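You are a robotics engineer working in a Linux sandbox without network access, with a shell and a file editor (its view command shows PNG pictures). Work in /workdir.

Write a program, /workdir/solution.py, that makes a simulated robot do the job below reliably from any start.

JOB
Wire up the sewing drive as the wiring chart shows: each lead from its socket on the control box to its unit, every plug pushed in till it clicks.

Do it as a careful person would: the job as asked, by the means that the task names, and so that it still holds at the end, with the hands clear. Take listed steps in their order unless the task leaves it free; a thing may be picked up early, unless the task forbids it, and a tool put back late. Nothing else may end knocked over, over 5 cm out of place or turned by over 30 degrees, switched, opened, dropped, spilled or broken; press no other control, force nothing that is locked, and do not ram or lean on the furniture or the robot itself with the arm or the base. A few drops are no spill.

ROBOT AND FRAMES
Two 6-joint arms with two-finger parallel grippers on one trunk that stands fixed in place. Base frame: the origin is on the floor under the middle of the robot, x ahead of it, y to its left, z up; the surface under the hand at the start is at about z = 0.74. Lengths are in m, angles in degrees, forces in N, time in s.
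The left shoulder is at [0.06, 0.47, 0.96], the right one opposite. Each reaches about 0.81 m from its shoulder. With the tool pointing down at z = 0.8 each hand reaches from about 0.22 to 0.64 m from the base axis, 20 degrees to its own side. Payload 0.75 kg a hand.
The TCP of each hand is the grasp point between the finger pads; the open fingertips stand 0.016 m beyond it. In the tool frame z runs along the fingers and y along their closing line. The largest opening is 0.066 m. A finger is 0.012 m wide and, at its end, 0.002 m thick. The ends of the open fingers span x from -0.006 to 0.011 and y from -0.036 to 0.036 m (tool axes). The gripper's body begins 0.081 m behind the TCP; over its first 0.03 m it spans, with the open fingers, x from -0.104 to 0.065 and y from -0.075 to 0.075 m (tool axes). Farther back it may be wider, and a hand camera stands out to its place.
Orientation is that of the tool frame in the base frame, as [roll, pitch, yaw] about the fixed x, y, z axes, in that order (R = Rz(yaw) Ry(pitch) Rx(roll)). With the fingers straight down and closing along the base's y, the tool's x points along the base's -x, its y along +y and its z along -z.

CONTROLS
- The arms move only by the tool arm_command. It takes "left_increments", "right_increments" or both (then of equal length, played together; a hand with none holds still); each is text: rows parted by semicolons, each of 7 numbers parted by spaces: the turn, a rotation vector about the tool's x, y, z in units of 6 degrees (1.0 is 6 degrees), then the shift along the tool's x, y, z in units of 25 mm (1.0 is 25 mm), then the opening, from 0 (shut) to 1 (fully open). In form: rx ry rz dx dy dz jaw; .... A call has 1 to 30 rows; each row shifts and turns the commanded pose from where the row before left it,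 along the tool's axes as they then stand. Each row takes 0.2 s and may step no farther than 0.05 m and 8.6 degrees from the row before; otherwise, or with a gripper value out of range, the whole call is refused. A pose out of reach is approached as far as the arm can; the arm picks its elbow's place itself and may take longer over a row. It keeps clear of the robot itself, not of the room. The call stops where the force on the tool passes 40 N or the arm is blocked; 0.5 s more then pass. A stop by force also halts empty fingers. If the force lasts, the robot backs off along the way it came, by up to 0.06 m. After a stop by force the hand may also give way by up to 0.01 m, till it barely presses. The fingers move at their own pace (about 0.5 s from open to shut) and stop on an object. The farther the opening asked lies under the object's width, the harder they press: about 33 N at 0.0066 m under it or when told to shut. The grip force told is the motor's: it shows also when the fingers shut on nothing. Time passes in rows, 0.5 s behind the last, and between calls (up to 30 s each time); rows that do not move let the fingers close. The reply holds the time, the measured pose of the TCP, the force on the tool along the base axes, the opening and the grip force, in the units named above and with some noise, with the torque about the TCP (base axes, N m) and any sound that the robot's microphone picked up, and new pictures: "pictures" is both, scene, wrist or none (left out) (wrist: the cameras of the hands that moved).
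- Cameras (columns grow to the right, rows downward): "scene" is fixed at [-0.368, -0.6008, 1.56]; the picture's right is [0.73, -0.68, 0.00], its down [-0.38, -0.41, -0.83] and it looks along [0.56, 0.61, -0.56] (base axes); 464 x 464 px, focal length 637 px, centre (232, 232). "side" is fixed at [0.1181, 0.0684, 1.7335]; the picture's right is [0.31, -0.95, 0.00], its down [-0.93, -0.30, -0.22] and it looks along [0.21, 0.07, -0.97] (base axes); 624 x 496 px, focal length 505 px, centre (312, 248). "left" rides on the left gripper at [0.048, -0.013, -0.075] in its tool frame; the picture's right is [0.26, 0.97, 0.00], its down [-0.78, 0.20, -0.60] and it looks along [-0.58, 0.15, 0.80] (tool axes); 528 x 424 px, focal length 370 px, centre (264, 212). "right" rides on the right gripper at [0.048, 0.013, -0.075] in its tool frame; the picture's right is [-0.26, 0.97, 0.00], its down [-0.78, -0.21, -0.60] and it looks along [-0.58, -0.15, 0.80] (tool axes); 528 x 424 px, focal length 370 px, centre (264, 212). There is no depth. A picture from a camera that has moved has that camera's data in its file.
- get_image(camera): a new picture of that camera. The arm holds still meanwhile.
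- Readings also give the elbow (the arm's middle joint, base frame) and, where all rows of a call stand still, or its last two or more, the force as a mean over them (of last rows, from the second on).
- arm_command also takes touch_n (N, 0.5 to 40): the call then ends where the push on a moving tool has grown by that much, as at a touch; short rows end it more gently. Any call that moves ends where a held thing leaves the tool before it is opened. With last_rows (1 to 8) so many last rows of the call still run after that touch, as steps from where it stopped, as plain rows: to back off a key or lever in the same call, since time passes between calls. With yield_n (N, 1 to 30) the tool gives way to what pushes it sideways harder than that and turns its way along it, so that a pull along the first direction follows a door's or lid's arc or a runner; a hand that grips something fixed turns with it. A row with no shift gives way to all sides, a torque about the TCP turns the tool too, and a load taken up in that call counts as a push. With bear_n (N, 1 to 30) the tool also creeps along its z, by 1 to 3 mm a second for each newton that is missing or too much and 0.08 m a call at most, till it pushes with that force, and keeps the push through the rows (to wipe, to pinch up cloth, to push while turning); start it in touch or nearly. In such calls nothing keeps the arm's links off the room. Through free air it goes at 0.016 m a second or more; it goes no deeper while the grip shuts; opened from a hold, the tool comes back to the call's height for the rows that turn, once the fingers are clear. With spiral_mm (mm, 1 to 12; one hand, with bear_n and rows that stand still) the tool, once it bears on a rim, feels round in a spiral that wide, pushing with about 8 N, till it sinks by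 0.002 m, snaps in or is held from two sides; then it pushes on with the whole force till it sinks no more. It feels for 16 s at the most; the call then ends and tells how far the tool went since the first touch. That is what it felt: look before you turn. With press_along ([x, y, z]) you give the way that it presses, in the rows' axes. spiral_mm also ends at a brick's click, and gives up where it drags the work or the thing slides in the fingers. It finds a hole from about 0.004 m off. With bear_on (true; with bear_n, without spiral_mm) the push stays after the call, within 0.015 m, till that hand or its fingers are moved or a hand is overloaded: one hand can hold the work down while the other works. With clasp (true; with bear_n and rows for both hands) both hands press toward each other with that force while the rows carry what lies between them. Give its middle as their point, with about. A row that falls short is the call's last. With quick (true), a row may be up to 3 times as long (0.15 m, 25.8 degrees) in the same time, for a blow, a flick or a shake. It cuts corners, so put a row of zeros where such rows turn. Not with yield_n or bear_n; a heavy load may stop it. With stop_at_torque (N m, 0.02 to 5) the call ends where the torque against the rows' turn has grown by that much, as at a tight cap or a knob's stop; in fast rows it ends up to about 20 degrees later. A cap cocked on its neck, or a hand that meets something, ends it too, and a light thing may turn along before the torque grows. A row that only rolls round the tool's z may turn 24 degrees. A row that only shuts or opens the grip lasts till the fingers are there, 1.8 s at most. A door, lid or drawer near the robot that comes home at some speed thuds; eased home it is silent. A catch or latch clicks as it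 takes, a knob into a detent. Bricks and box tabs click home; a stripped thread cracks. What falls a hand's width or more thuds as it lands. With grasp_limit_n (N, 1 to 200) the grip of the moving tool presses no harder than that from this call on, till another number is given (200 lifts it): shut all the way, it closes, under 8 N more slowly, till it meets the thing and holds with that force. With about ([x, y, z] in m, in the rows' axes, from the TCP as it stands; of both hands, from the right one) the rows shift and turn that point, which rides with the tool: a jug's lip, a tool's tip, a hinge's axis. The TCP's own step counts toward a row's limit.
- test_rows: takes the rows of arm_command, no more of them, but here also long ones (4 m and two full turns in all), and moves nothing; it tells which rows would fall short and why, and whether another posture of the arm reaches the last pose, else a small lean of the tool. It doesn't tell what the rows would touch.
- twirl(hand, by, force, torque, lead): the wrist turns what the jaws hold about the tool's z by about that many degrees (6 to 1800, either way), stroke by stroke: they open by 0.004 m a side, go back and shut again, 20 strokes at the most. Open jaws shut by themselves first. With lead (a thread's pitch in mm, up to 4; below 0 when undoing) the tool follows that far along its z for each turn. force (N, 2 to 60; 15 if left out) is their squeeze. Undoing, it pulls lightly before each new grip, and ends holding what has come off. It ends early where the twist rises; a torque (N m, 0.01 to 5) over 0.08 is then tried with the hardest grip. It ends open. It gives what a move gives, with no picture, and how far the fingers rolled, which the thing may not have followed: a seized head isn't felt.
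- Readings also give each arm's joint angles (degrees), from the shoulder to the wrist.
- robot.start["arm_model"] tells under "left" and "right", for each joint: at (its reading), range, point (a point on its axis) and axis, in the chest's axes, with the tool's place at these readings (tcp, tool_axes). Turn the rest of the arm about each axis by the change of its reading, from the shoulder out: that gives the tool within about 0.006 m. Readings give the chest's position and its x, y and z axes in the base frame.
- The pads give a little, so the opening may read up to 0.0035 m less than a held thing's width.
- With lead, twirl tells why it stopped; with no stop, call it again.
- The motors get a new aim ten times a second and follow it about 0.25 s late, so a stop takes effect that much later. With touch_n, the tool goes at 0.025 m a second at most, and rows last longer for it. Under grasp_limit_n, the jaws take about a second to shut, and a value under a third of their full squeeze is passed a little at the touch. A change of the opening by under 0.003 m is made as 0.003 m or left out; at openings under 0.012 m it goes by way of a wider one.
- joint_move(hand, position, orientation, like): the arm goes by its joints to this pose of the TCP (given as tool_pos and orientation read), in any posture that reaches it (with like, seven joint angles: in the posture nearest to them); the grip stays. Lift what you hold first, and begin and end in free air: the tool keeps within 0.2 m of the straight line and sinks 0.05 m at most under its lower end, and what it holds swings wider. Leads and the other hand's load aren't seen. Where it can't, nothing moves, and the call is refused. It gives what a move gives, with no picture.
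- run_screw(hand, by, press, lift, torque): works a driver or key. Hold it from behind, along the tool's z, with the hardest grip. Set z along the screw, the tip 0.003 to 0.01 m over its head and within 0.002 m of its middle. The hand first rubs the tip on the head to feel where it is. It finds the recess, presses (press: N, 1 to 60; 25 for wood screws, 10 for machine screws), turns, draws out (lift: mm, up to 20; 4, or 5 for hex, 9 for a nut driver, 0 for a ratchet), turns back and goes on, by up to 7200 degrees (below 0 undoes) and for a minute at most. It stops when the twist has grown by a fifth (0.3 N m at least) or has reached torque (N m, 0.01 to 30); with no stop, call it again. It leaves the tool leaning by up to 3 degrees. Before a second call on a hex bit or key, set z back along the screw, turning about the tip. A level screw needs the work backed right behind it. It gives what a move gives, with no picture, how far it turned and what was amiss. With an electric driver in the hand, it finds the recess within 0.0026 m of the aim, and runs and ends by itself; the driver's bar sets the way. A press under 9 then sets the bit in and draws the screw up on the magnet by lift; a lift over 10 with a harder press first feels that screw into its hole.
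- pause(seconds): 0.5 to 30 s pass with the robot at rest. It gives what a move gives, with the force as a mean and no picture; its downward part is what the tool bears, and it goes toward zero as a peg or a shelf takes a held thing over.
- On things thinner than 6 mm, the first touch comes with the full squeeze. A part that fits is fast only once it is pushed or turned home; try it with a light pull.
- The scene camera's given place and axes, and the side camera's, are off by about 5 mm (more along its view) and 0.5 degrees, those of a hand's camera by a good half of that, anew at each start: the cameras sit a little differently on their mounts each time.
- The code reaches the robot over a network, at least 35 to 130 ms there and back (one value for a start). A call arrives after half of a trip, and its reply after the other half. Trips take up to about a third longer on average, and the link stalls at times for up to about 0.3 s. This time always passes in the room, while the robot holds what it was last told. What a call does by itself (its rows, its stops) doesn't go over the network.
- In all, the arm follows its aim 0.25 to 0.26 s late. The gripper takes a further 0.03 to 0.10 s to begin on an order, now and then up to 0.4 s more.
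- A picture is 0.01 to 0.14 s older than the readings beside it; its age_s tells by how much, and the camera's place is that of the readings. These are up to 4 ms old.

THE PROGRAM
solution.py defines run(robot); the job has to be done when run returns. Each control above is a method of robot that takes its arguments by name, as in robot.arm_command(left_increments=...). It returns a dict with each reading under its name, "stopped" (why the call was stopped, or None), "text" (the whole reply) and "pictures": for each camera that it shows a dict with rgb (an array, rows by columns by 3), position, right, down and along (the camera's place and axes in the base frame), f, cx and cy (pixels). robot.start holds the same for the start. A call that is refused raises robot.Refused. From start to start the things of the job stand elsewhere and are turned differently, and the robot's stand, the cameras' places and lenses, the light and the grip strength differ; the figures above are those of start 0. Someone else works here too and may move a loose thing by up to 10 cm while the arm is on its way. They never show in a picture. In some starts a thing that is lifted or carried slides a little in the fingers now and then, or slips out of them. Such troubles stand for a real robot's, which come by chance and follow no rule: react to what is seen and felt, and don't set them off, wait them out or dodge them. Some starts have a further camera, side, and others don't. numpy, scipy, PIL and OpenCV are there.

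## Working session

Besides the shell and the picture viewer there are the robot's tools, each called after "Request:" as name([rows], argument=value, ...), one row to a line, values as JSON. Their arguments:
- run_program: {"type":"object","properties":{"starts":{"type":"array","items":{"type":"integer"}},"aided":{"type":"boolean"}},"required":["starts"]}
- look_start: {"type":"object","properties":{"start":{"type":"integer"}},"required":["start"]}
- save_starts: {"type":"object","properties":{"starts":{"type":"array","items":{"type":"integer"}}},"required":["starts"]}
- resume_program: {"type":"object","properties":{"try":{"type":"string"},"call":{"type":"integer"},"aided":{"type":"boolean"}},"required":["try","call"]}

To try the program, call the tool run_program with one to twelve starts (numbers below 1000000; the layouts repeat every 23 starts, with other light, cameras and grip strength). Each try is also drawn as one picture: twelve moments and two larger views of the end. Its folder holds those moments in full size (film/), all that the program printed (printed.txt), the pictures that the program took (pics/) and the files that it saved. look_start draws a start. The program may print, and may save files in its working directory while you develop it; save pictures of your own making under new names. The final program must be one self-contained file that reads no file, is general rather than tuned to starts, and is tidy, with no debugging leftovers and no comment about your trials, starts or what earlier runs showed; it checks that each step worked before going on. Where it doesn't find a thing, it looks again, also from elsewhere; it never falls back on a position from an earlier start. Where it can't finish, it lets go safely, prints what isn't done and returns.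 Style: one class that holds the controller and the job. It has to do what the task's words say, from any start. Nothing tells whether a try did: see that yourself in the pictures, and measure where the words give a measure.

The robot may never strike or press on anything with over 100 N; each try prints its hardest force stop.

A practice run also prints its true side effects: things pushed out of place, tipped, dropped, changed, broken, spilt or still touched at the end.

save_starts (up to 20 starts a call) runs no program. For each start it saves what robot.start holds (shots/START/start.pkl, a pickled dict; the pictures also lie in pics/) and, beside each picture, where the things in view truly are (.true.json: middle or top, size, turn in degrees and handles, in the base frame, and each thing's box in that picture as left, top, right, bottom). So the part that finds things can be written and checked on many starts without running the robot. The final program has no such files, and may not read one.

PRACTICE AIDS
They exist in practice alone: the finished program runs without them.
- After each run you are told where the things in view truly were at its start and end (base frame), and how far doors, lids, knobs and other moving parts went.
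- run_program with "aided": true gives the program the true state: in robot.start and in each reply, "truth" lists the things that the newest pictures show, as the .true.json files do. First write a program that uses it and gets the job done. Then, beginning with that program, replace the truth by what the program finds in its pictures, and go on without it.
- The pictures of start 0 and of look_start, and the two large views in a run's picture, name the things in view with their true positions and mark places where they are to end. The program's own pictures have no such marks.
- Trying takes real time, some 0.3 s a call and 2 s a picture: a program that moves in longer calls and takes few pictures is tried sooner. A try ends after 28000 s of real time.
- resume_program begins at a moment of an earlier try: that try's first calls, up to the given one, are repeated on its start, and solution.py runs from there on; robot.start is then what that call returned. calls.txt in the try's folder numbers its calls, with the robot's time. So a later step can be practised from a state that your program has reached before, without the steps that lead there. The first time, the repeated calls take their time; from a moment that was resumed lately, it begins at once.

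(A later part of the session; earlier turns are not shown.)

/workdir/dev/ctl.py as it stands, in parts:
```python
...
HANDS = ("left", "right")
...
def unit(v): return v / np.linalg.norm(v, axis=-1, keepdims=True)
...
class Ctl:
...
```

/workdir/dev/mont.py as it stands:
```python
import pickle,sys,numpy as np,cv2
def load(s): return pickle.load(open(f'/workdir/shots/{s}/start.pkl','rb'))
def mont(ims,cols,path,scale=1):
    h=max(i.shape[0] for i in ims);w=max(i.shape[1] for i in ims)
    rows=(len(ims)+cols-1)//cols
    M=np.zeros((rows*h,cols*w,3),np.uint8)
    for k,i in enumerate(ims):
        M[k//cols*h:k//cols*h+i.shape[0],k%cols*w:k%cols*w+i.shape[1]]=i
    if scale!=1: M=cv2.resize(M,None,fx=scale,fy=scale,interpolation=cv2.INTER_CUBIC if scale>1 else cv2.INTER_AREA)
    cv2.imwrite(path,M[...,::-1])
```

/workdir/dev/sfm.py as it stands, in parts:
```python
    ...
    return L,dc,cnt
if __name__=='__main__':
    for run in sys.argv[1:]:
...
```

Request:
run_program(starts=[0,1,2,3,5,8,13,21])

```text
start 0: the program ran to its end; ended at 63 s after 70 calls; force stops 0; side effects: none; picture: runs/007_start0/film.png
truly, at the start (base frame, m): red lead middle [0.286, 0.145, 0.743]; red plug middle [0.375, 0.224, 0.747], turned -73.0 degrees; red plug middle [0.404, 0.128, 0.747], turned -73.0 degrees; yellow lead middle [0.297, 0.316, 0.743]; yellow plug middle [0.38, 0.402, 0.747], turned -69.0 degrees; yellow plug middle [0.416, 0.309, 0.747], turned -69.0 degrees; green lead middle [0.281, -0.197, 0.743]; green plug middle [0.344, -0.095, 0.747], turned -57.0 degrees; green plug middle [0.399, -0.179, 0.747], turned -57.0 degrees; purple lead middle [0.341, -0.034, 0.743]; purple plug middle [0.403, 0.063, 0.747], turned -53.0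 degrees; purple plug middle [0.463, -0.016, 0.747], turned -53.0 degrees; wiring chart middle [0.674, 0.103, 0.873], turned -88.0 degrees; keeper nut middle [0.404, 0.477, 0.749], turned -90.0 degrees; guide roller middle [0.254, 0.487, 0.747], turned -90.0 degrees; keeper plate middle [0.325, 0.513, 0.744], turned -90.0 degrees
truly, at the end (base frame, m): red lead middle [0.286, 0.145, 0.743]; red plug middle [0.375, 0.224, 0.747], turned -73.0 degrees; red plug middle [0.404, 0.128, 0.747], turned -73.0 degrees; yellow lead middle [0.297, 0.316, 0.743]; yellow plug middle [0.38, 0.402, 0.747], turned -69.0 degrees; yellow plug middle [0.416, 0.309, 0.747], turned -69.0 degrees; green lead middle [0.281, -0.197, 0.743]; green plug middle [0.344, -0.095, 0.747], turned -57.0 degrees; green plug middle [0.399, -0.179, 0.747], turned -57.0 degrees; purple lead middle [0.341, -0.034, 0.743]; purple plug middle [0.403, 0.063, 0.747], turned -53.0 degrees; purple plug middle [0.463, -0.016, 0.747], turned -53.0 degrees; guide roller middle [0.254, 0.487, 0.747], turned -90.0 degrees; keeper plate middle [0.325, 0.513, 0.744], turned -90.0 degrees; keeper nut middle [0.404, 0.477, 0.749], turned -90.0 degrees; guide roller middle [0.254, 0.545, 0.747], turned -90.0 degrees

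start 1: the program ran to its end; ended at 65 s after 70 calls; force stops 0; side effects: none; picture: runs/007_start1/film.png
truly, at the start (base frame, m): red lead middle [0.33, -0.071, 0.743]; red plug middle [0.417, 0.009, 0.747], turned -71.0 degrees; red plug middle [0.447, -0.082, 0.747], turned -69.0 degrees; yellow lead middle [0.293, 0.195, 0.743]; yellow plug middle [0.365, 0.291, 0.747], turned -62.0 degrees; yellow plug middle [0.412, 0.202, 0.747], turned -62.0 degrees; green lead middle [0.342, -0.294, 0.743]; green plug middle [0.415, -0.2, 0.747], turned -63.0 degrees; green plug middle [0.461, -0.289, 0.747], turned -63.0 degrees; purple lead middle [0.305, -0.161, 0.747]; purple plug middle [0.393, -0.088, 0.747], turned 144.0 degrees; purple plug middle [0.388, -0.158, 0.748], turned 75.0 degrees; keeper nut middle [0.404, 0.377, 0.749], turned -90.0 degrees; guide roller middle [0.254, 0.387, 0.747], turned -90.0 degrees; keeper plate middle [0.325, 0.413, 0.744], turned -90.0 degrees; keeper nut middle [0.404, 0.433, 0.749], turned -90.0 degrees
truly, at the end (base frame, m): red lead middle [0.33, -0.071, 0.743]; red plug middle [0.417, 0.009, 0.747], turned -71.0 degrees; red plug middle [0.447, -0.082, 0.747], turned -69.0 degrees; yellow lead middle [0.293, 0.195, 0.743]; yellow plug middle [0.365, 0.291, 0.747], turned -62.0 degrees; yellow plug middle [0.412, 0.202, 0.747], turned -62.0 degrees; green lead middle [0.342, -0.294, 0.743]; green plug middle [0.415, -0.2, 0.747], turned -63.0 degrees; green plug middle [0.461, -0.289, 0.747], turned -63.0 degrees; purple lead middle [0.305, -0.161, 0.747]; purple plug middle [0.393, -0.088, 0.747], turned 144.0 degrees; purple plug middle [0.388, -0.158, 0.748], turned 75.0 degrees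; guide roller middle [0.254, 0.387, 0.747], turned -90.0 degrees; guide roller middle [0.254, 0.445, 0.747], turned -90.0 degrees; black lock pin middle [0.365, 0.503, 0.771], turned -90.0 degrees; keeper plate middle [0.325, 0.413, 0.744], turned -90.0 degrees

start 2: the program ran to its end; ended at 64 s after 70 calls; force stops 0; side effects: none; picture: runs/007_start2/film.png
truly, at the start (base frame, m): red lead middle [0.268, 0.039, 0.744]; red plug middle [0.384, 0.06, 0.747], turned -104.0 degrees; red plug middle [0.361, -0.035, 0.747], turned -106.0 degrees; yellow lead middle [0.307, 0.15, 0.743]; yellow plug middle [0.389, 0.237, 0.747], turned -68.0 degrees; yellow plug middle [0.427, 0.145, 0.747], turned -68.0 degrees; green lead middle [0.313, -0.256, 0.743]; green plug middle [0.427, -0.222, 0.747], turned -98.0 degrees; green plug middle [0.413, -0.321, 0.747], turned -98.0 degrees; purple lead middle [0.328, -0.025, 0.743]; purple plug middle [0.445, -0.046, 0.747], turned -125.0 degrees; purple plug middle [0.388, -0.128, 0.747], turned -125.0 degrees; keeper nut middle [0.404, 0.327, 0.749], turned -90.0 degrees; guide roller middle [0.254, 0.337, 0.747], turned -90.0 degrees; keeper plate middle [0.325, 0.363, 0.744], turned -90.0 degrees; wiring chart middle [0.675, -0.059, 0.873], turned -88.0 degrees
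truly, at the end (base frame, m): red lead middle [0.268, 0.039, 0.744]; red plug middle [0.384, 0.06, 0.747], turned -104.0 degrees; red plug middle [0.361, -0.035, 0.747], turned -106.0 degrees; yellow lead middle [0.307, 0.15, 0.743]; yellow plug middle [0.389, 0.237, 0.747], turned -68.0 degrees; yellow plug middle [0.427, 0.145, 0.747], turned -68.0 degrees; green lead middle [0.313, -0.256, 0.743]; green plug middle [0.427, -0.222, 0.747], turned -98.0 degrees; green plug middle [0.413, -0.321, 0.747], turned -98.0 degrees; purple lead middle [0.328, -0.025, 0.743]; purple plug middle [0.445, -0.046, 0.747], turned -125.0 degrees; purple plug middle [0.388, -0.128, 0.747], turned -125.0 degrees; black lock pin middle [0.365, 0.453, 0.771], turned -90.0 degrees; guide roller middle [0.254, 0.395, 0.747], turned -90.0 degrees; green stop pin middle [0.409, 0.453, 0.78], turned -90.0 degrees; guide roller middle [0.254, 0.453, 0.747], turned -90.0 degrees

start 3: the program ran to its end; ended at 65 s after 70 calls; force stops 0; side effects: none; picture: runs/007_start3/film.png
truly, at the start (base frame, m): red lead middle [0.272, 0.054, 0.743]; red plug middle [0.376, 0.11, 0.747], turned -86.0 degrees; red plug middle [0.383, 0.011, 0.747], turned -86.0 degrees; yellow lead middle [0.264, 0.309, 0.743]; yellow plug middle [0.381, 0.286, 0.747], turned -126.0 degrees; yellow plug middle [0.322, 0.205, 0.747], turned -126.0 degrees; green lead middle [0.265, -0.141, 0.744]; green plug middle [0.365, -0.077, 0.747], turned -83.0 degrees; green plug middle [0.379, -0.176, 0.747], turned -82.0 degrees; purple lead middle [0.269, -0.08, 0.743]; purple plug middle [0.381, -0.041, 0.747], turned -96.0 degrees; purple plug middle [0.372, -0.14, 0.747], turned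 -96.0 degrees; wiring chart middle [0.622, -0.003, 0.873], turned -91.0 degrees; keeper nut middle [0.354, 0.377, 0.749], turned -90.0 degrees; keeper plate middle [0.275, 0.413, 0.744], turned -90.0 degrees; arm handle middle [0.419, 0.433, 0.771], turned -90.0 degrees
truly, at the end (base frame, m): red lead middle [0.272, 0.054, 0.743]; red plug middle [0.376, 0.11, 0.747], turned -86.0 degrees; red plug middle [0.383, 0.011, 0.747], turned -86.0 degrees; yellow lead middle [0.264, 0.309, 0.743]; yellow plug middle [0.381, 0.286, 0.747], turned -126.0 degrees; yellow plug middle [0.322, 0.205, 0.747], turned -126.0 degrees; green lead middle [0.265, -0.141, 0.744]; green plug middle [0.365, -0.077, 0.747], turned -83.0 degrees; green plug middle [0.379, -0.176, 0.747], turned -82.0 degrees; purple lead middle [0.269, -0.08, 0.743]; purple plug middle [0.381, -0.041, 0.747], turned -96.0 degrees; purple plug middle [0.372, -0.14, 0.747], turned -96.0 degrees; black lock pin middle [0.315, 0.503, 0.771], turned -90.0 degrees; green stop pin middle [0.359, 0.503, 0.78], turned -90.0 degrees; keeper plate middle [0.275, 0.413, 0.744], turned -90.0 degrees; keeper nut middle [0.354, 0.433, 0.749], turned -90.0 degrees

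start 5: the program ran to its end; ended at 64 s after 70 calls; force stops 0; side effects: none; picture: runs/007_start5/film.png
truly, at the start (base frame, m): red lead middle [0.338, -0.029, 0.743]; red plug middle [0.437, 0.036, 0.747], turned -81.0 degrees; red plug middle [0.452, -0.062, 0.747], turned -81.0 degrees; yellow lead middle [0.34, 0.192, 0.743]; yellow plug middle [0.453, 0.231, 0.747], turned -96.0 degrees; yellow plug middle [0.443, 0.131, 0.747], turned -96.0 degrees; green lead middle [0.249, -0.194, 0.743]; green plug middle [0.369, -0.19, 0.747], turned -113.0 degrees; green plug middle [0.33, -0.282, 0.747], turned -113.0 degrees; purple lead middle [0.266, -0.065, 0.744]; purple plug middle [0.376, -0.018, 0.747], turned -90.0 degrees; purple plug middle [0.373, -0.116, 0.747], turned -91.0 degrees; wiring chart middle [0.673, -0.106, 0.873], turned -91.0 degrees; guide roller middle [0.254, 0.387, 0.747], turned -90.0 degrees; keeper nut middle [0.404, 0.377, 0.749], turned -90.0 degrees
truly, at the end (base frame, m): red lead middle [0.338, -0.029, 0.743]; red plug middle [0.437, 0.036, 0.747], turned -81.0 degrees; red plug middle [0.452, -0.062, 0.747], turned -81.0 degrees; yellow lead middle [0.34, 0.192, 0.743]; yellow plug middle [0.453, 0.231, 0.747], turned -96.0 degrees; yellow plug middle [0.443, 0.131, 0.747], turned -96.0 degrees; green lead middle [0.249, -0.194, 0.743]; green plug middle [0.369, -0.19, 0.747], turned -113.0 degrees; green plug middle [0.33, -0.282, 0.747], turned -113.0 degrees; purple lead middle [0.266, -0.065, 0.744]; purple plug middle [0.376, -0.018, 0.747], turned -90.0 degrees; purple plug middle [0.373, -0.116, 0.747], turned -91.0 degrees; guide roller middle [0.254, 0.387, 0.747], turned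 -90.0 degrees; guide roller middle [0.254, 0.445, 0.747], turned -90.0 degrees; guide roller middle [0.254, 0.503, 0.747], turned -90.0 degrees; keeper nut middle [0.404, 0.433, 0.749], turned -90.0 degrees

start 8: the program ran to its end; ended at 62 s after 68 calls; force stops 0; side effects: none; picture: runs/007_start8/film.png
truly, at the start (base frame, m): red lead middle [0.307, 0.172, 0.743]; red plug middle [0.407, 0.219, 0.747], turned -96.0 degrees; red plug middle [0.423, 0.119, 0.747], turned -93.0 degrees; yellow lead middle [0.257, 0.271, 0.744]; yellow plug middle [0.346, 0.355, 0.747], turned -68.0 degrees; yellow plug middle [0.371, 0.267, 0.748], turned -66.0 degrees; green lead middle [0.256, -0.154, 0.743]; green plug middle [0.333, -0.063, 0.747], turned -65.0 degrees; green plug middle [0.376, -0.153, 0.747], turned -65.0 degrees; purple lead middle [0.28, 0.152, 0.744]; purple plug middle [0.396, 0.153, 0.747], turned -111.0 degrees; purple plug middle [0.37, 0.081, 0.747], turned -105.0 degrees; keeper nut middle [0.404, 0.477, 0.749], turned -90.0 degrees; arm handle middle [0.469, 0.533, 0.771], turned -90.0 degrees; keeper plate middle [0.325, 0.513, 0.744], turned -90.0 degrees; keeper nut middle [0.404, 0.533, 0.749], turned -90.0 degrees
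truly, at the end (base frame, m): red lead middle [0.307, 0.172, 0.743]; red plug middle [0.407, 0.219, 0.747], turned -96.0 degrees; red plug middle [0.423, 0.119, 0.747], turned -93.0 degrees; yellow lead middle [0.257, 0.271, 0.744]; yellow plug middle [0.346, 0.355, 0.747], turned -68.0 degrees; yellow plug middle [0.371, 0.267, 0.748], turned -66.0 degrees; green lead middle [0.256, -0.154, 0.743]; green plug middle [0.333, -0.063, 0.747], turned -65.0 degrees; green plug middle [0.376, -0.153, 0.747], turned -65.0 degrees; purple lead middle [0.28, 0.152, 0.744]; purple plug middle [0.396, 0.153, 0.747], turned -111.0 degrees; purple plug middle [0.37, 0.081, 0.747], turned -105.0 degrees; guide roller middle [0.254, 0.487, 0.747], turned -90.0 degrees; keeper plate middle [0.325, 0.513, 0.744], turned -90.0 degrees; keeper nut middle [0.404, 0.477, 0.749], turned -90.0 degrees; guide roller middle [0.254, 0.545, 0.747], turned -90.0 degrees

start 13: the program ran to its end; ended at 66 s after 66 calls; force stops 0; side effects: none; picture: runs/007_start13/film.png
truly, at the start (base frame, m): red lead middle [0.28, -0.104, 0.744]; red plug middle [0.334, 0.008, 0.748], turned -48.0 degrees; red plug middle [0.393, -0.079, 0.747], turned -51.0 degrees; yellow lead middle [0.295, 0.215, 0.743]; yellow plug middle [0.413, 0.199, 0.747], turned -122.0 degrees; yellow plug middle [0.36, 0.115, 0.747], turned -122.0 degrees; green lead middle [0.326, -0.393, 0.743]; green plug middle [0.39, -0.292, 0.747], turned -57.0 degrees; green plug middle [0.444, -0.376, 0.747], turned -57.0 degrees; purple lead middle [0.312, -0.087, 0.744]; purple plug middle [0.426, -0.035, 0.747], turned -89.0 degrees; purple plug middle [0.416, -0.142, 0.748], turned -90.0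 degrees; guide roller middle [0.254, 0.287, 0.747], turned -90.0 degrees; wiring chart middle [0.669, -0.1, 0.873], turned -90.0 degrees; keeper nut middle [0.404, 0.277, 0.749], turned -90.0 degrees; keeper plate middle [0.325, 0.313, 0.744], turned -90.0 degrees
truly, at the end (base frame, m): red lead middle [0.28, -0.104, 0.744]; red plug middle [0.334, 0.008, 0.748], turned -48.0 degrees; red plug middle [0.393, -0.079, 0.747], turned -51.0 degrees; yellow lead middle [0.295, 0.215, 0.743]; yellow plug middle [0.413, 0.199, 0.747], turned -122.0 degrees; yellow plug middle [0.36, 0.115, 0.747], turned -122.0 degrees; green lead middle [0.326, -0.393, 0.743]; green plug middle [0.39, -0.292, 0.747], turned -57.0 degrees; green plug middle [0.444, -0.376, 0.747], turned -57.0 degrees; purple lead middle [0.312, -0.087, 0.744]; purple plug middle [0.426, -0.035, 0.747], turned -89.0 degrees; purple plug middle [0.416, -0.142, 0.748], turned -90.0 degrees; black lock pin middle [0.365, 0.403, 0.771], turned -90.0 degrees; green stop pin middle [0.409, 0.403, 0.78], turned -90.0 degrees; guide roller middle [0.254, 0.403, 0.747], turned -90.0 degrees; guide roller middle [0.254, 0.345, 0.747], turned -90.0 degrees

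start 21: the program ran to its end; ended at 61 s after 62 calls; force stops 0; side effects: none; picture: runs/007_start21/film.png
truly, at the start (base frame, m): red lead middle [0.252, 0.135, 0.743]; red plug middle [0.37, 0.147, 0.747], turned -109.0 degrees; red plug middle [0.337, 0.052, 0.748], turned -110.0 degrees; yellow lead middle [0.325, 0.284, 0.743]; yellow plug middle [0.416, 0.361, 0.747], turned -74.0 degrees; yellow plug middle [0.443, 0.265, 0.747], turned -74.0 degrees; green lead middle [0.317, -0.053, 0.744]; green plug middle [0.404, 0.028, 0.748], turned -70.0 degrees; green plug middle [0.436, -0.067, 0.747], turned -74.0 degrees; purple lead middle [0.334, 0.023, 0.743]; purple plug middle [0.44, 0.078, 0.747], turned -88.0 degrees; purple plug middle [0.444, -0.023, 0.747], turned -88.0 degrees; keeper nut middle [0.404, 0.477, 0.749], turned -90.0 degrees; arm handle middle [0.469, 0.533, 0.771], turned -90.0 degrees; keeper nut middle [0.404, 0.533, 0.749], turned -90.0 degrees; keeper plate middle [0.325, 0.513, 0.744], turned -90.0 degrees
truly, at the end (base frame, m): red lead middle [0.252, 0.135, 0.743]; red plug middle [0.37, 0.147, 0.747], turned -109.0 degrees; red plug middle [0.337, 0.052, 0.748], turned -110.0 degrees; yellow lead middle [0.325, 0.284, 0.743]; yellow plug middle [0.416, 0.361, 0.747], turned -74.0 degrees; yellow plug middle [0.443, 0.265, 0.747], turned -74.0 degrees; green lead middle [0.317, -0.053, 0.744]; green plug middle [0.404, 0.028, 0.748], turned -70.0 degrees; green plug middle [0.436, -0.067, 0.747], turned -74.0 degrees; purple lead middle [0.334, 0.023, 0.743]; purple plug middle [0.44, 0.078, 0.747], turned -88.0 degrees; purple plug middle [0.444, -0.023, 0.747], turned -88.0 degrees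; guide roller middle [0.254, 0.487, 0.747], turned -90.0 degrees; keeper plate middle [0.325, 0.513, 0.744], turned -90.0 degrees; keeper nut middle [0.404, 0.477, 0.749], turned -90.0 degrees; guide roller middle [0.254, 0.545, 0.747], turned -90.0 degrees
```

```bash
cd /workdir; grep -h '!' runs/007*/log.txt | head; head -22 runs/007_start0/log.txt; cd dev; python3 -c "
from mont import *
st,V=pickle.load(open('../runs/007_start0/views.pkl','rb'))
mont([v['rgb'] for v in V[13:21]+V[21:26][::4]+V[24:25]+V[11:12]],4,'../v/a.png',.8)
"
```

```text
[3]   ! ['head pan, tilt: [10.1, 51.7]']
[5]   ! ['head pan, tilt: [10.1, 51.7]']
[6]   ! ['head pan, tilt: [10.1, 51.7]']
[8]   ! ['head pan, tilt: [10.1, 51.7]']
[10]   ! ['head pan, tilt: [10.1, 51.7]']
[12]   ! ['head pan, tilt: [10.1, 51.7]']
[14]   ! ['head pan, tilt: [10.1, 51.7]']
[16]   ! ['head pan, tilt: [10.1, 51.7]']
[18]   ! ['head pan, tilt: [10.1, 51.7]']
[20]   ! ['head pan, tilt: [10.1, 51.7]']
[2] left move 0 [0.28 0.4  1.  ] err [ 0.2 -1.   3.4] [-0.7 -0.9 -0. ] dq [-0.12 -0.78 -0.05  0.4  -0.24 -0.2 ] F [3.3, -2.6, 2.7]
[5] right move 0 [ 0.28 -0.4   1.  ] err [-2.3  1.3  2.1] [ 1.3 -0.9 -0.1] dq [-0.36 -1.32  0.62  0.99 -0.55 -0.47] F [4.4, 2.5, 1.7]
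[6] left move 0 [0.3  0.36 0.97] err [-1.7 -1.4 -2.2] [ 0.   0.6 -0.1] dq [0.23 0.34 0.16 0.26 0.06 0.07] F [-4.6, 1.6, -1.9]
[8] left move 0 [0.27 0.22 0.96] err [ 1.4  1.2 -1.8] [ 0.5 -0.3 -0. ] dq [ 0.02  0.2   0.11 -0.57 -0.18  0.2 ] F [-4.6, 4.7, -1.8]
[10] left move 0 [0.27 0.1  0.95] err [ 0.4 -0.6  0.2] [ 0.3 -0.  -0.2] dq [ 0.09  0.26 -0.48 -0.3   0.42  0.15] F [-4.4, 5.0, -0.8]
[12] left move 0 [0.31 0.   0.92] err [-0.8  1.4 -1.9] [ 0.2  0.5 -0.3] dq [-0.19  0.02  0.19  0.81  0.13 -0.88] F [-3.2, 6.0, -0.2]
[13] left move 0 [0.36 0.   0.86] err [ 2.6  1.3 -0.3] [-0.2  0.   0.7] dq [-0.25  0.05  0.02 -0.28 -0.14  0.67] F [-3.6, 6.5, 1.5]
[15] left move 0 [0.36 0.13 0.88] err [ 0.2 -1.3  1.5] [-0.1 -0.3 -0.3] dq [ 0.16 -0.12 -0.09 -0.21 -0.08 -0.04] F [-4.7, 6.0, 0.0]
[17] left move 0 [0.34 0.2  0.85] err [ 1.2 -0.3  1.4] [-0.1 -0.2 -0.2] dq [-0.1  -0.11 -0.14  0.03  0.03 -0.31] F [3.4, -4.3, -2.4]
[19] left move 0 [0.37 0.33 0.87] err [-2.  -0.3  0.4] [-0.5  0.   0.4] dq [ 0.01 -0.41  0.39  0.5  -0.21  0.19] F [4.4, -3.5, -1.9]
[21] left move 0 [0.3  0.25 0.8 ] err [ 0.3 -0.4 -1.2] [ 0.3  0.1 -0.3] dq [ 0.15  0.38 -0.29 -0.23  0.18 -0.04] F [-4.0, 4.5, 2.1]
[22] left move 1 [0.3  0.25 0.8 ] err [ 0.5 -0.9 -0.4] [-0.2 -0.  -0.1] dq [-0.01  0.07 -0.11  0.1  -0.15 -0.14] F [4.4, -5.3, -3.5]
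[23] left move 2 [0.3  0.25 0.8 ] err [-0.5  0.2 -0.1] [-0.   0.2 -0. ] dq [-0.03  0.03  0.02  0.13  0.08 -0.16] F [3.4, -4.2, -3.1]
[23] left move 3 [0.3  0.25 0.8 ] err [ 0.4  1.4 -0.1] [ 0.4 -0.  -0.4] dq [ 0.01  0.06  0.03 -0.4   0.14 -0.11] F [0.4, -0.7, -1.6]
[24] left move 4 [0.3  0.25 0.8 ] err [-0.7  0.5 -0.2] [ 0.1  0.3 -0. ] dq [-0.03  0.05  0.03  0.11  0.14 -0.15] F [0.1, -1.4, -2.3]
[25] left move 5 [0.3  0.25 0.8 ] err [-0.5 -0.7 -0.8] [-0.4  0.1 -0.2] dq [ 0.   -0.03  0.16  0.24 -0.39 -0.34] F [2.5, -2.8, -3.1]
[26] left grip 1 0.0661 0.0
[27] left grip 0.75 0.05 0.0
[28] left grip 0.5 0.0329 0.1
[29] left grip 0.25 0.0169 0.0
[30] left grip 0 0.0 25.6
[31] left grip 1 0.0657 0.0
```

View /workdir/v/a.png

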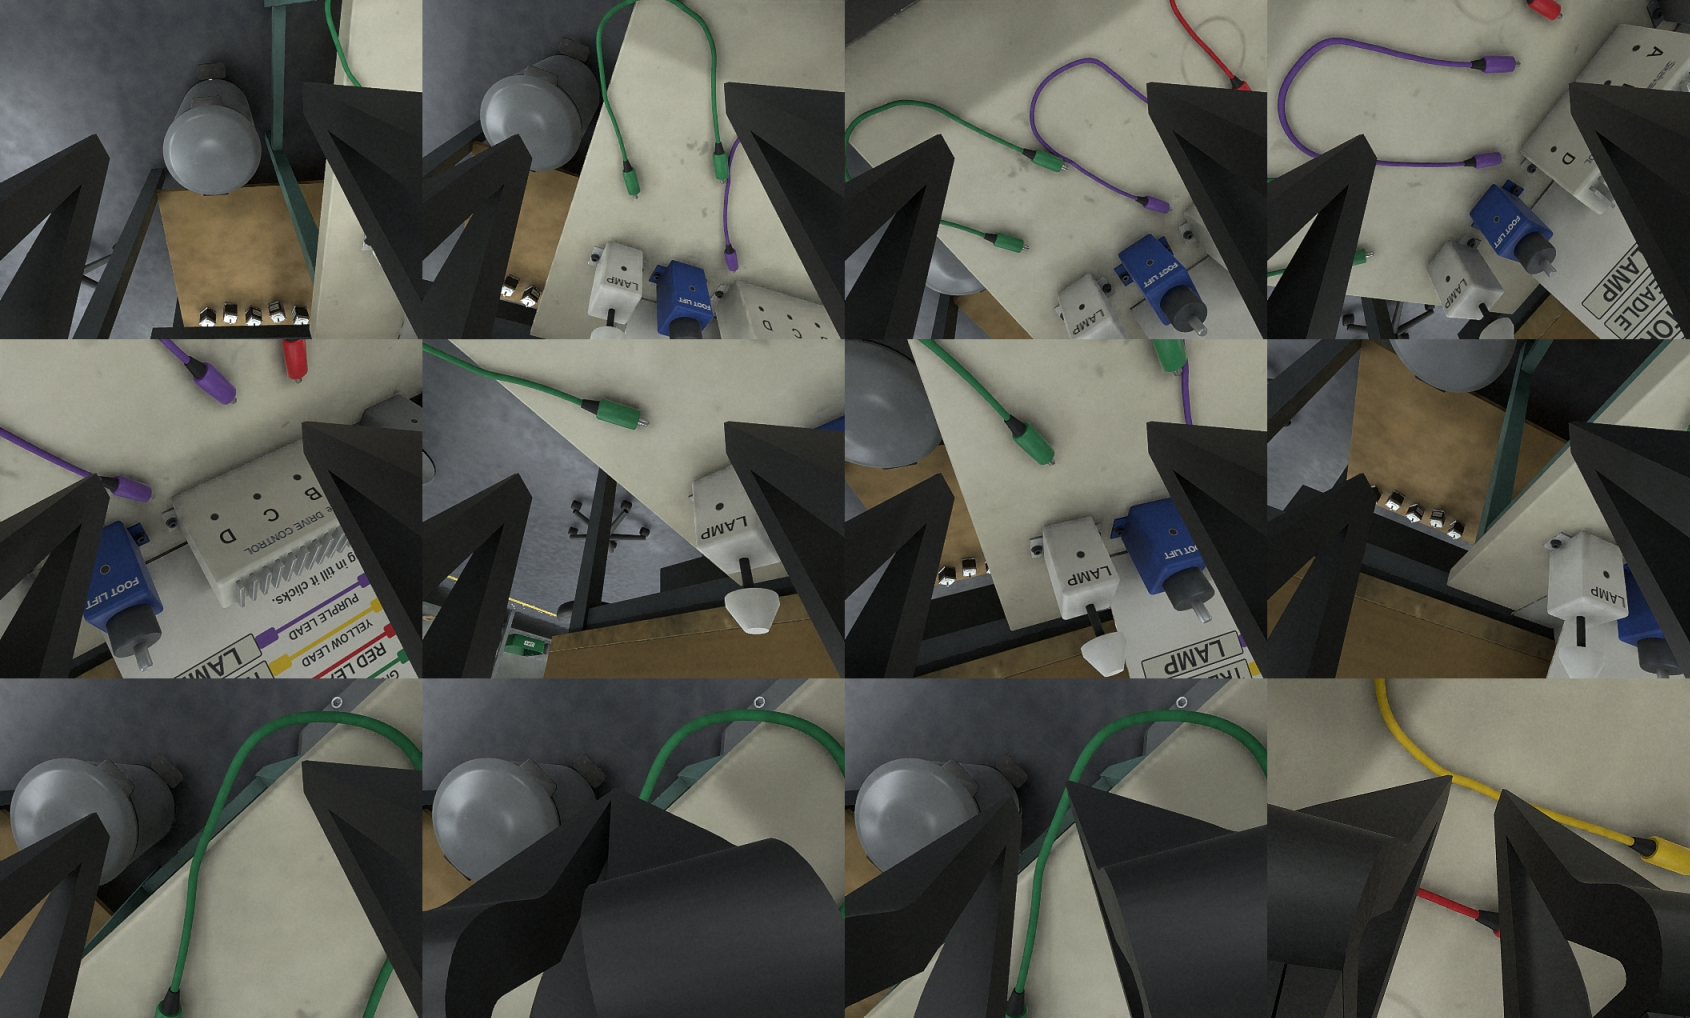

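```bash
cd /workdir/dev; cat > fing.py <<'E'
from ctl import *
from mont import *
from types import SimpleNamespace as NS
from scipy.optimize import least_squares
np.set_printoptions(suppress=True,linewidth=200,precision=3)
def edge_shift(inside,at,normal,reach):
    t=np.arange(-reach,reach+.01,.5)
    xy=(at[:,None]+t[None,:,None]*normal[:,None]-.5).astype(np.float32)
    prof=cv2.remap(inside,xy[...,0],xy[...,1],cv2.INTER_LINEAR,borderMode=cv2.BORDER_REPLICATE)
    drop=prof[:,:-4]-prof[:,4:]
    k=np.clip(drop.argmax(1),1,drop.shape[1]-2);i=np.arange(len(k))
    a,b,c=drop[i,k-1],drop[i,k],drop[i,k+1]
    return t[k+2]+.5*np.clip((a-c)/np.minimum(2*(a-2*b+c),-1e-6),-1,1),b
def edges(g,w):
    xr,xf,th,a,b,c,y0,e=g;out=[]
    t=np.linspace(.002,.022,12)[:,None];u=np.linspace(.15,.85,8)[:,None]
    for s in(1,-1):
        y=w/2+y0
        out.append((np.array([xr,s*(y+th),.016])+t*[a,s*b,-1],np.array([a,s*b,-1]),np.array([1,0,0])))
        out.append((np.array([xf,s*y,.016])+t*[-c,s*e,-1],np.array([-c,0,-1]),np.array([-1,-s,0])))
        out.append((np.array([xr,s*y,.016])+u*[xf-xr,0,0],np.array([1,0,0]),np.array([0,-s,1])))
    P=np.vstack([o[0] for o in out]);D=np.vstack([[o[1]]*len(o[0]) for o in out]);N=np.vstack([[o[2]]*len(o[0]) for o in out])
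    return P,D,N
def proj(P,m,x):
    u=(P-m[0]-x)@m[1];return u[:,:2]/u[:,2:]*369.6+[264,212]
if __name__=='__main__':
    I=[];nm=0
    for s in(0,1,2,3,5,8,13,21):
        st,V=pickle.load(open(f'../runs/007_start{s}/views.pkl','rb'));c=Ctl(NS(start=st))
        for h in HANDS:
            sv=[v for v in V if v['hand']==h]
            I.append((nm,c.arm[h]['mount'],-np.mean([v['rgb'].mean(2) for v in sv[:9]],0).astype(np.float32),sv[0]['width']))
            for v in sv[9:11]: I.append((nm,c.arm[h]['mount'],-np.minimum(v['rgb'].mean(2),255).astype(np.float32),v['width']))
            nm+=1
    g=np.array([.006,-.006,.001,.28,.4,.28,0,0]);X=np.zeros((nm,3))
    for it,reach in enumerate([25,25,15,10,6,4,4,4]):
        O=[]
        for k,m,im,w in I:
            P,D,N=edges(g,w);a=proj(P,m,X[k]);d=unit(proj(P+D*1e-4,m,X[k])-a);n=np.c_[-d[:,1],d[:,0]]
            n*=np.sign(((proj(P+N*1e-4,m,X[k])-a)*n).sum(1))[:,None]
            o,b=edge_shift(im,a,n,reach);O.append((a+o[:,None]*n,n,b>25))
        def res(x):
            return np.concatenate([((proj(edges(x[:8],w)[0],m,x[8+3*k:11+3*k])-t)*n).sum(1)[ok] for (k,m,im,w),(t,n,ok) in zip(I,O)]+[x[8:]/.003])
        r=least_squares(res,np.r_[g,X.ravel()],x_scale=[.001]*3+[.05]*3+[.001,.05]+[.001]*(3*nm),loss='soft_l1',f_scale=max(.3,reach/10),max_nfev=6)
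        g=r.x[:8];X=r.x[8:].reshape(-1,3);print(g*[1e3,1e3,1e3,1,1,1,1e3,1],np.median(abs(r.fun)))
    print((X*1e3).T,X.mean(0)*1e3)
    ims=[]
    for k,m,im,w in I[:6]:
        a=cv2.cvtColor(cv2.resize((-im).clip(0,255).astype(np.uint8)[70:300,60:480],None,fx=1.5,fy=1.5),cv2.COLOR_GRAY2RGB)
        for p in (proj(edges(g,w)[0],m,X[k])-[60,70])*1.5: cv2.circle(a,(int(p[0]),int(p[1])),1,(255,0,0),-1)
        ims.append(a)
    mont(ims[1:5:3],2,'../v/a.png')
E
python3 fing.py
```

```text
[ 8.567 -2.124  1.542  0.244  0.387  0.294  0.641  0.082] 1.2014408797035383
[ 8.558 -1.405  1.976  0.213  0.397  0.323  0.23   0.083] 0.3593373563475206
[ 9.413 -0.487  2.07   0.202  0.433  0.349 -0.016  0.092] 0.18827873599418288
[ 9.458 -0.403  2.042  0.201  0.438  0.352 -0.012  0.096] 0.16490785150418905
[ 9.538 -0.327  2.052  0.202  0.436  0.351 -0.007  0.096] 0.16321959023665938
[ 9.621 -0.243  2.04   0.202  0.436  0.351 -0.005  0.096] 0.1618691082304291
[ 9.619 -0.246  2.044  0.202  0.436  0.351 -0.005  0.096] 0.16178515640803978
[ 9.62  -0.246  2.044  0.202  0.436  0.351 -0.005  0.096] 0.1607278092712859
[[ 1.343 -0.988 -1.725  0.38  -3.362  4.387 -0.119 -0.214  2.006 -0.741 -1.232 -0.317 -0.466  3.724  2.3   -0.216]
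 [ 3.52   3.085  2.275  4.629  0.449  1.767 -0.056  0.806 -3.471 -0.218  0.396 -2.63  -1.234  2.789 -2.424  0.944]
 [ 0.46   6.128  1.525  0.267 -1.468 -6.424  4.113  2.871  1.983  1.039  0.903  0.934  3.865 -4.214  3.1   -0.052]] [0.298 0.664 0.939]
```

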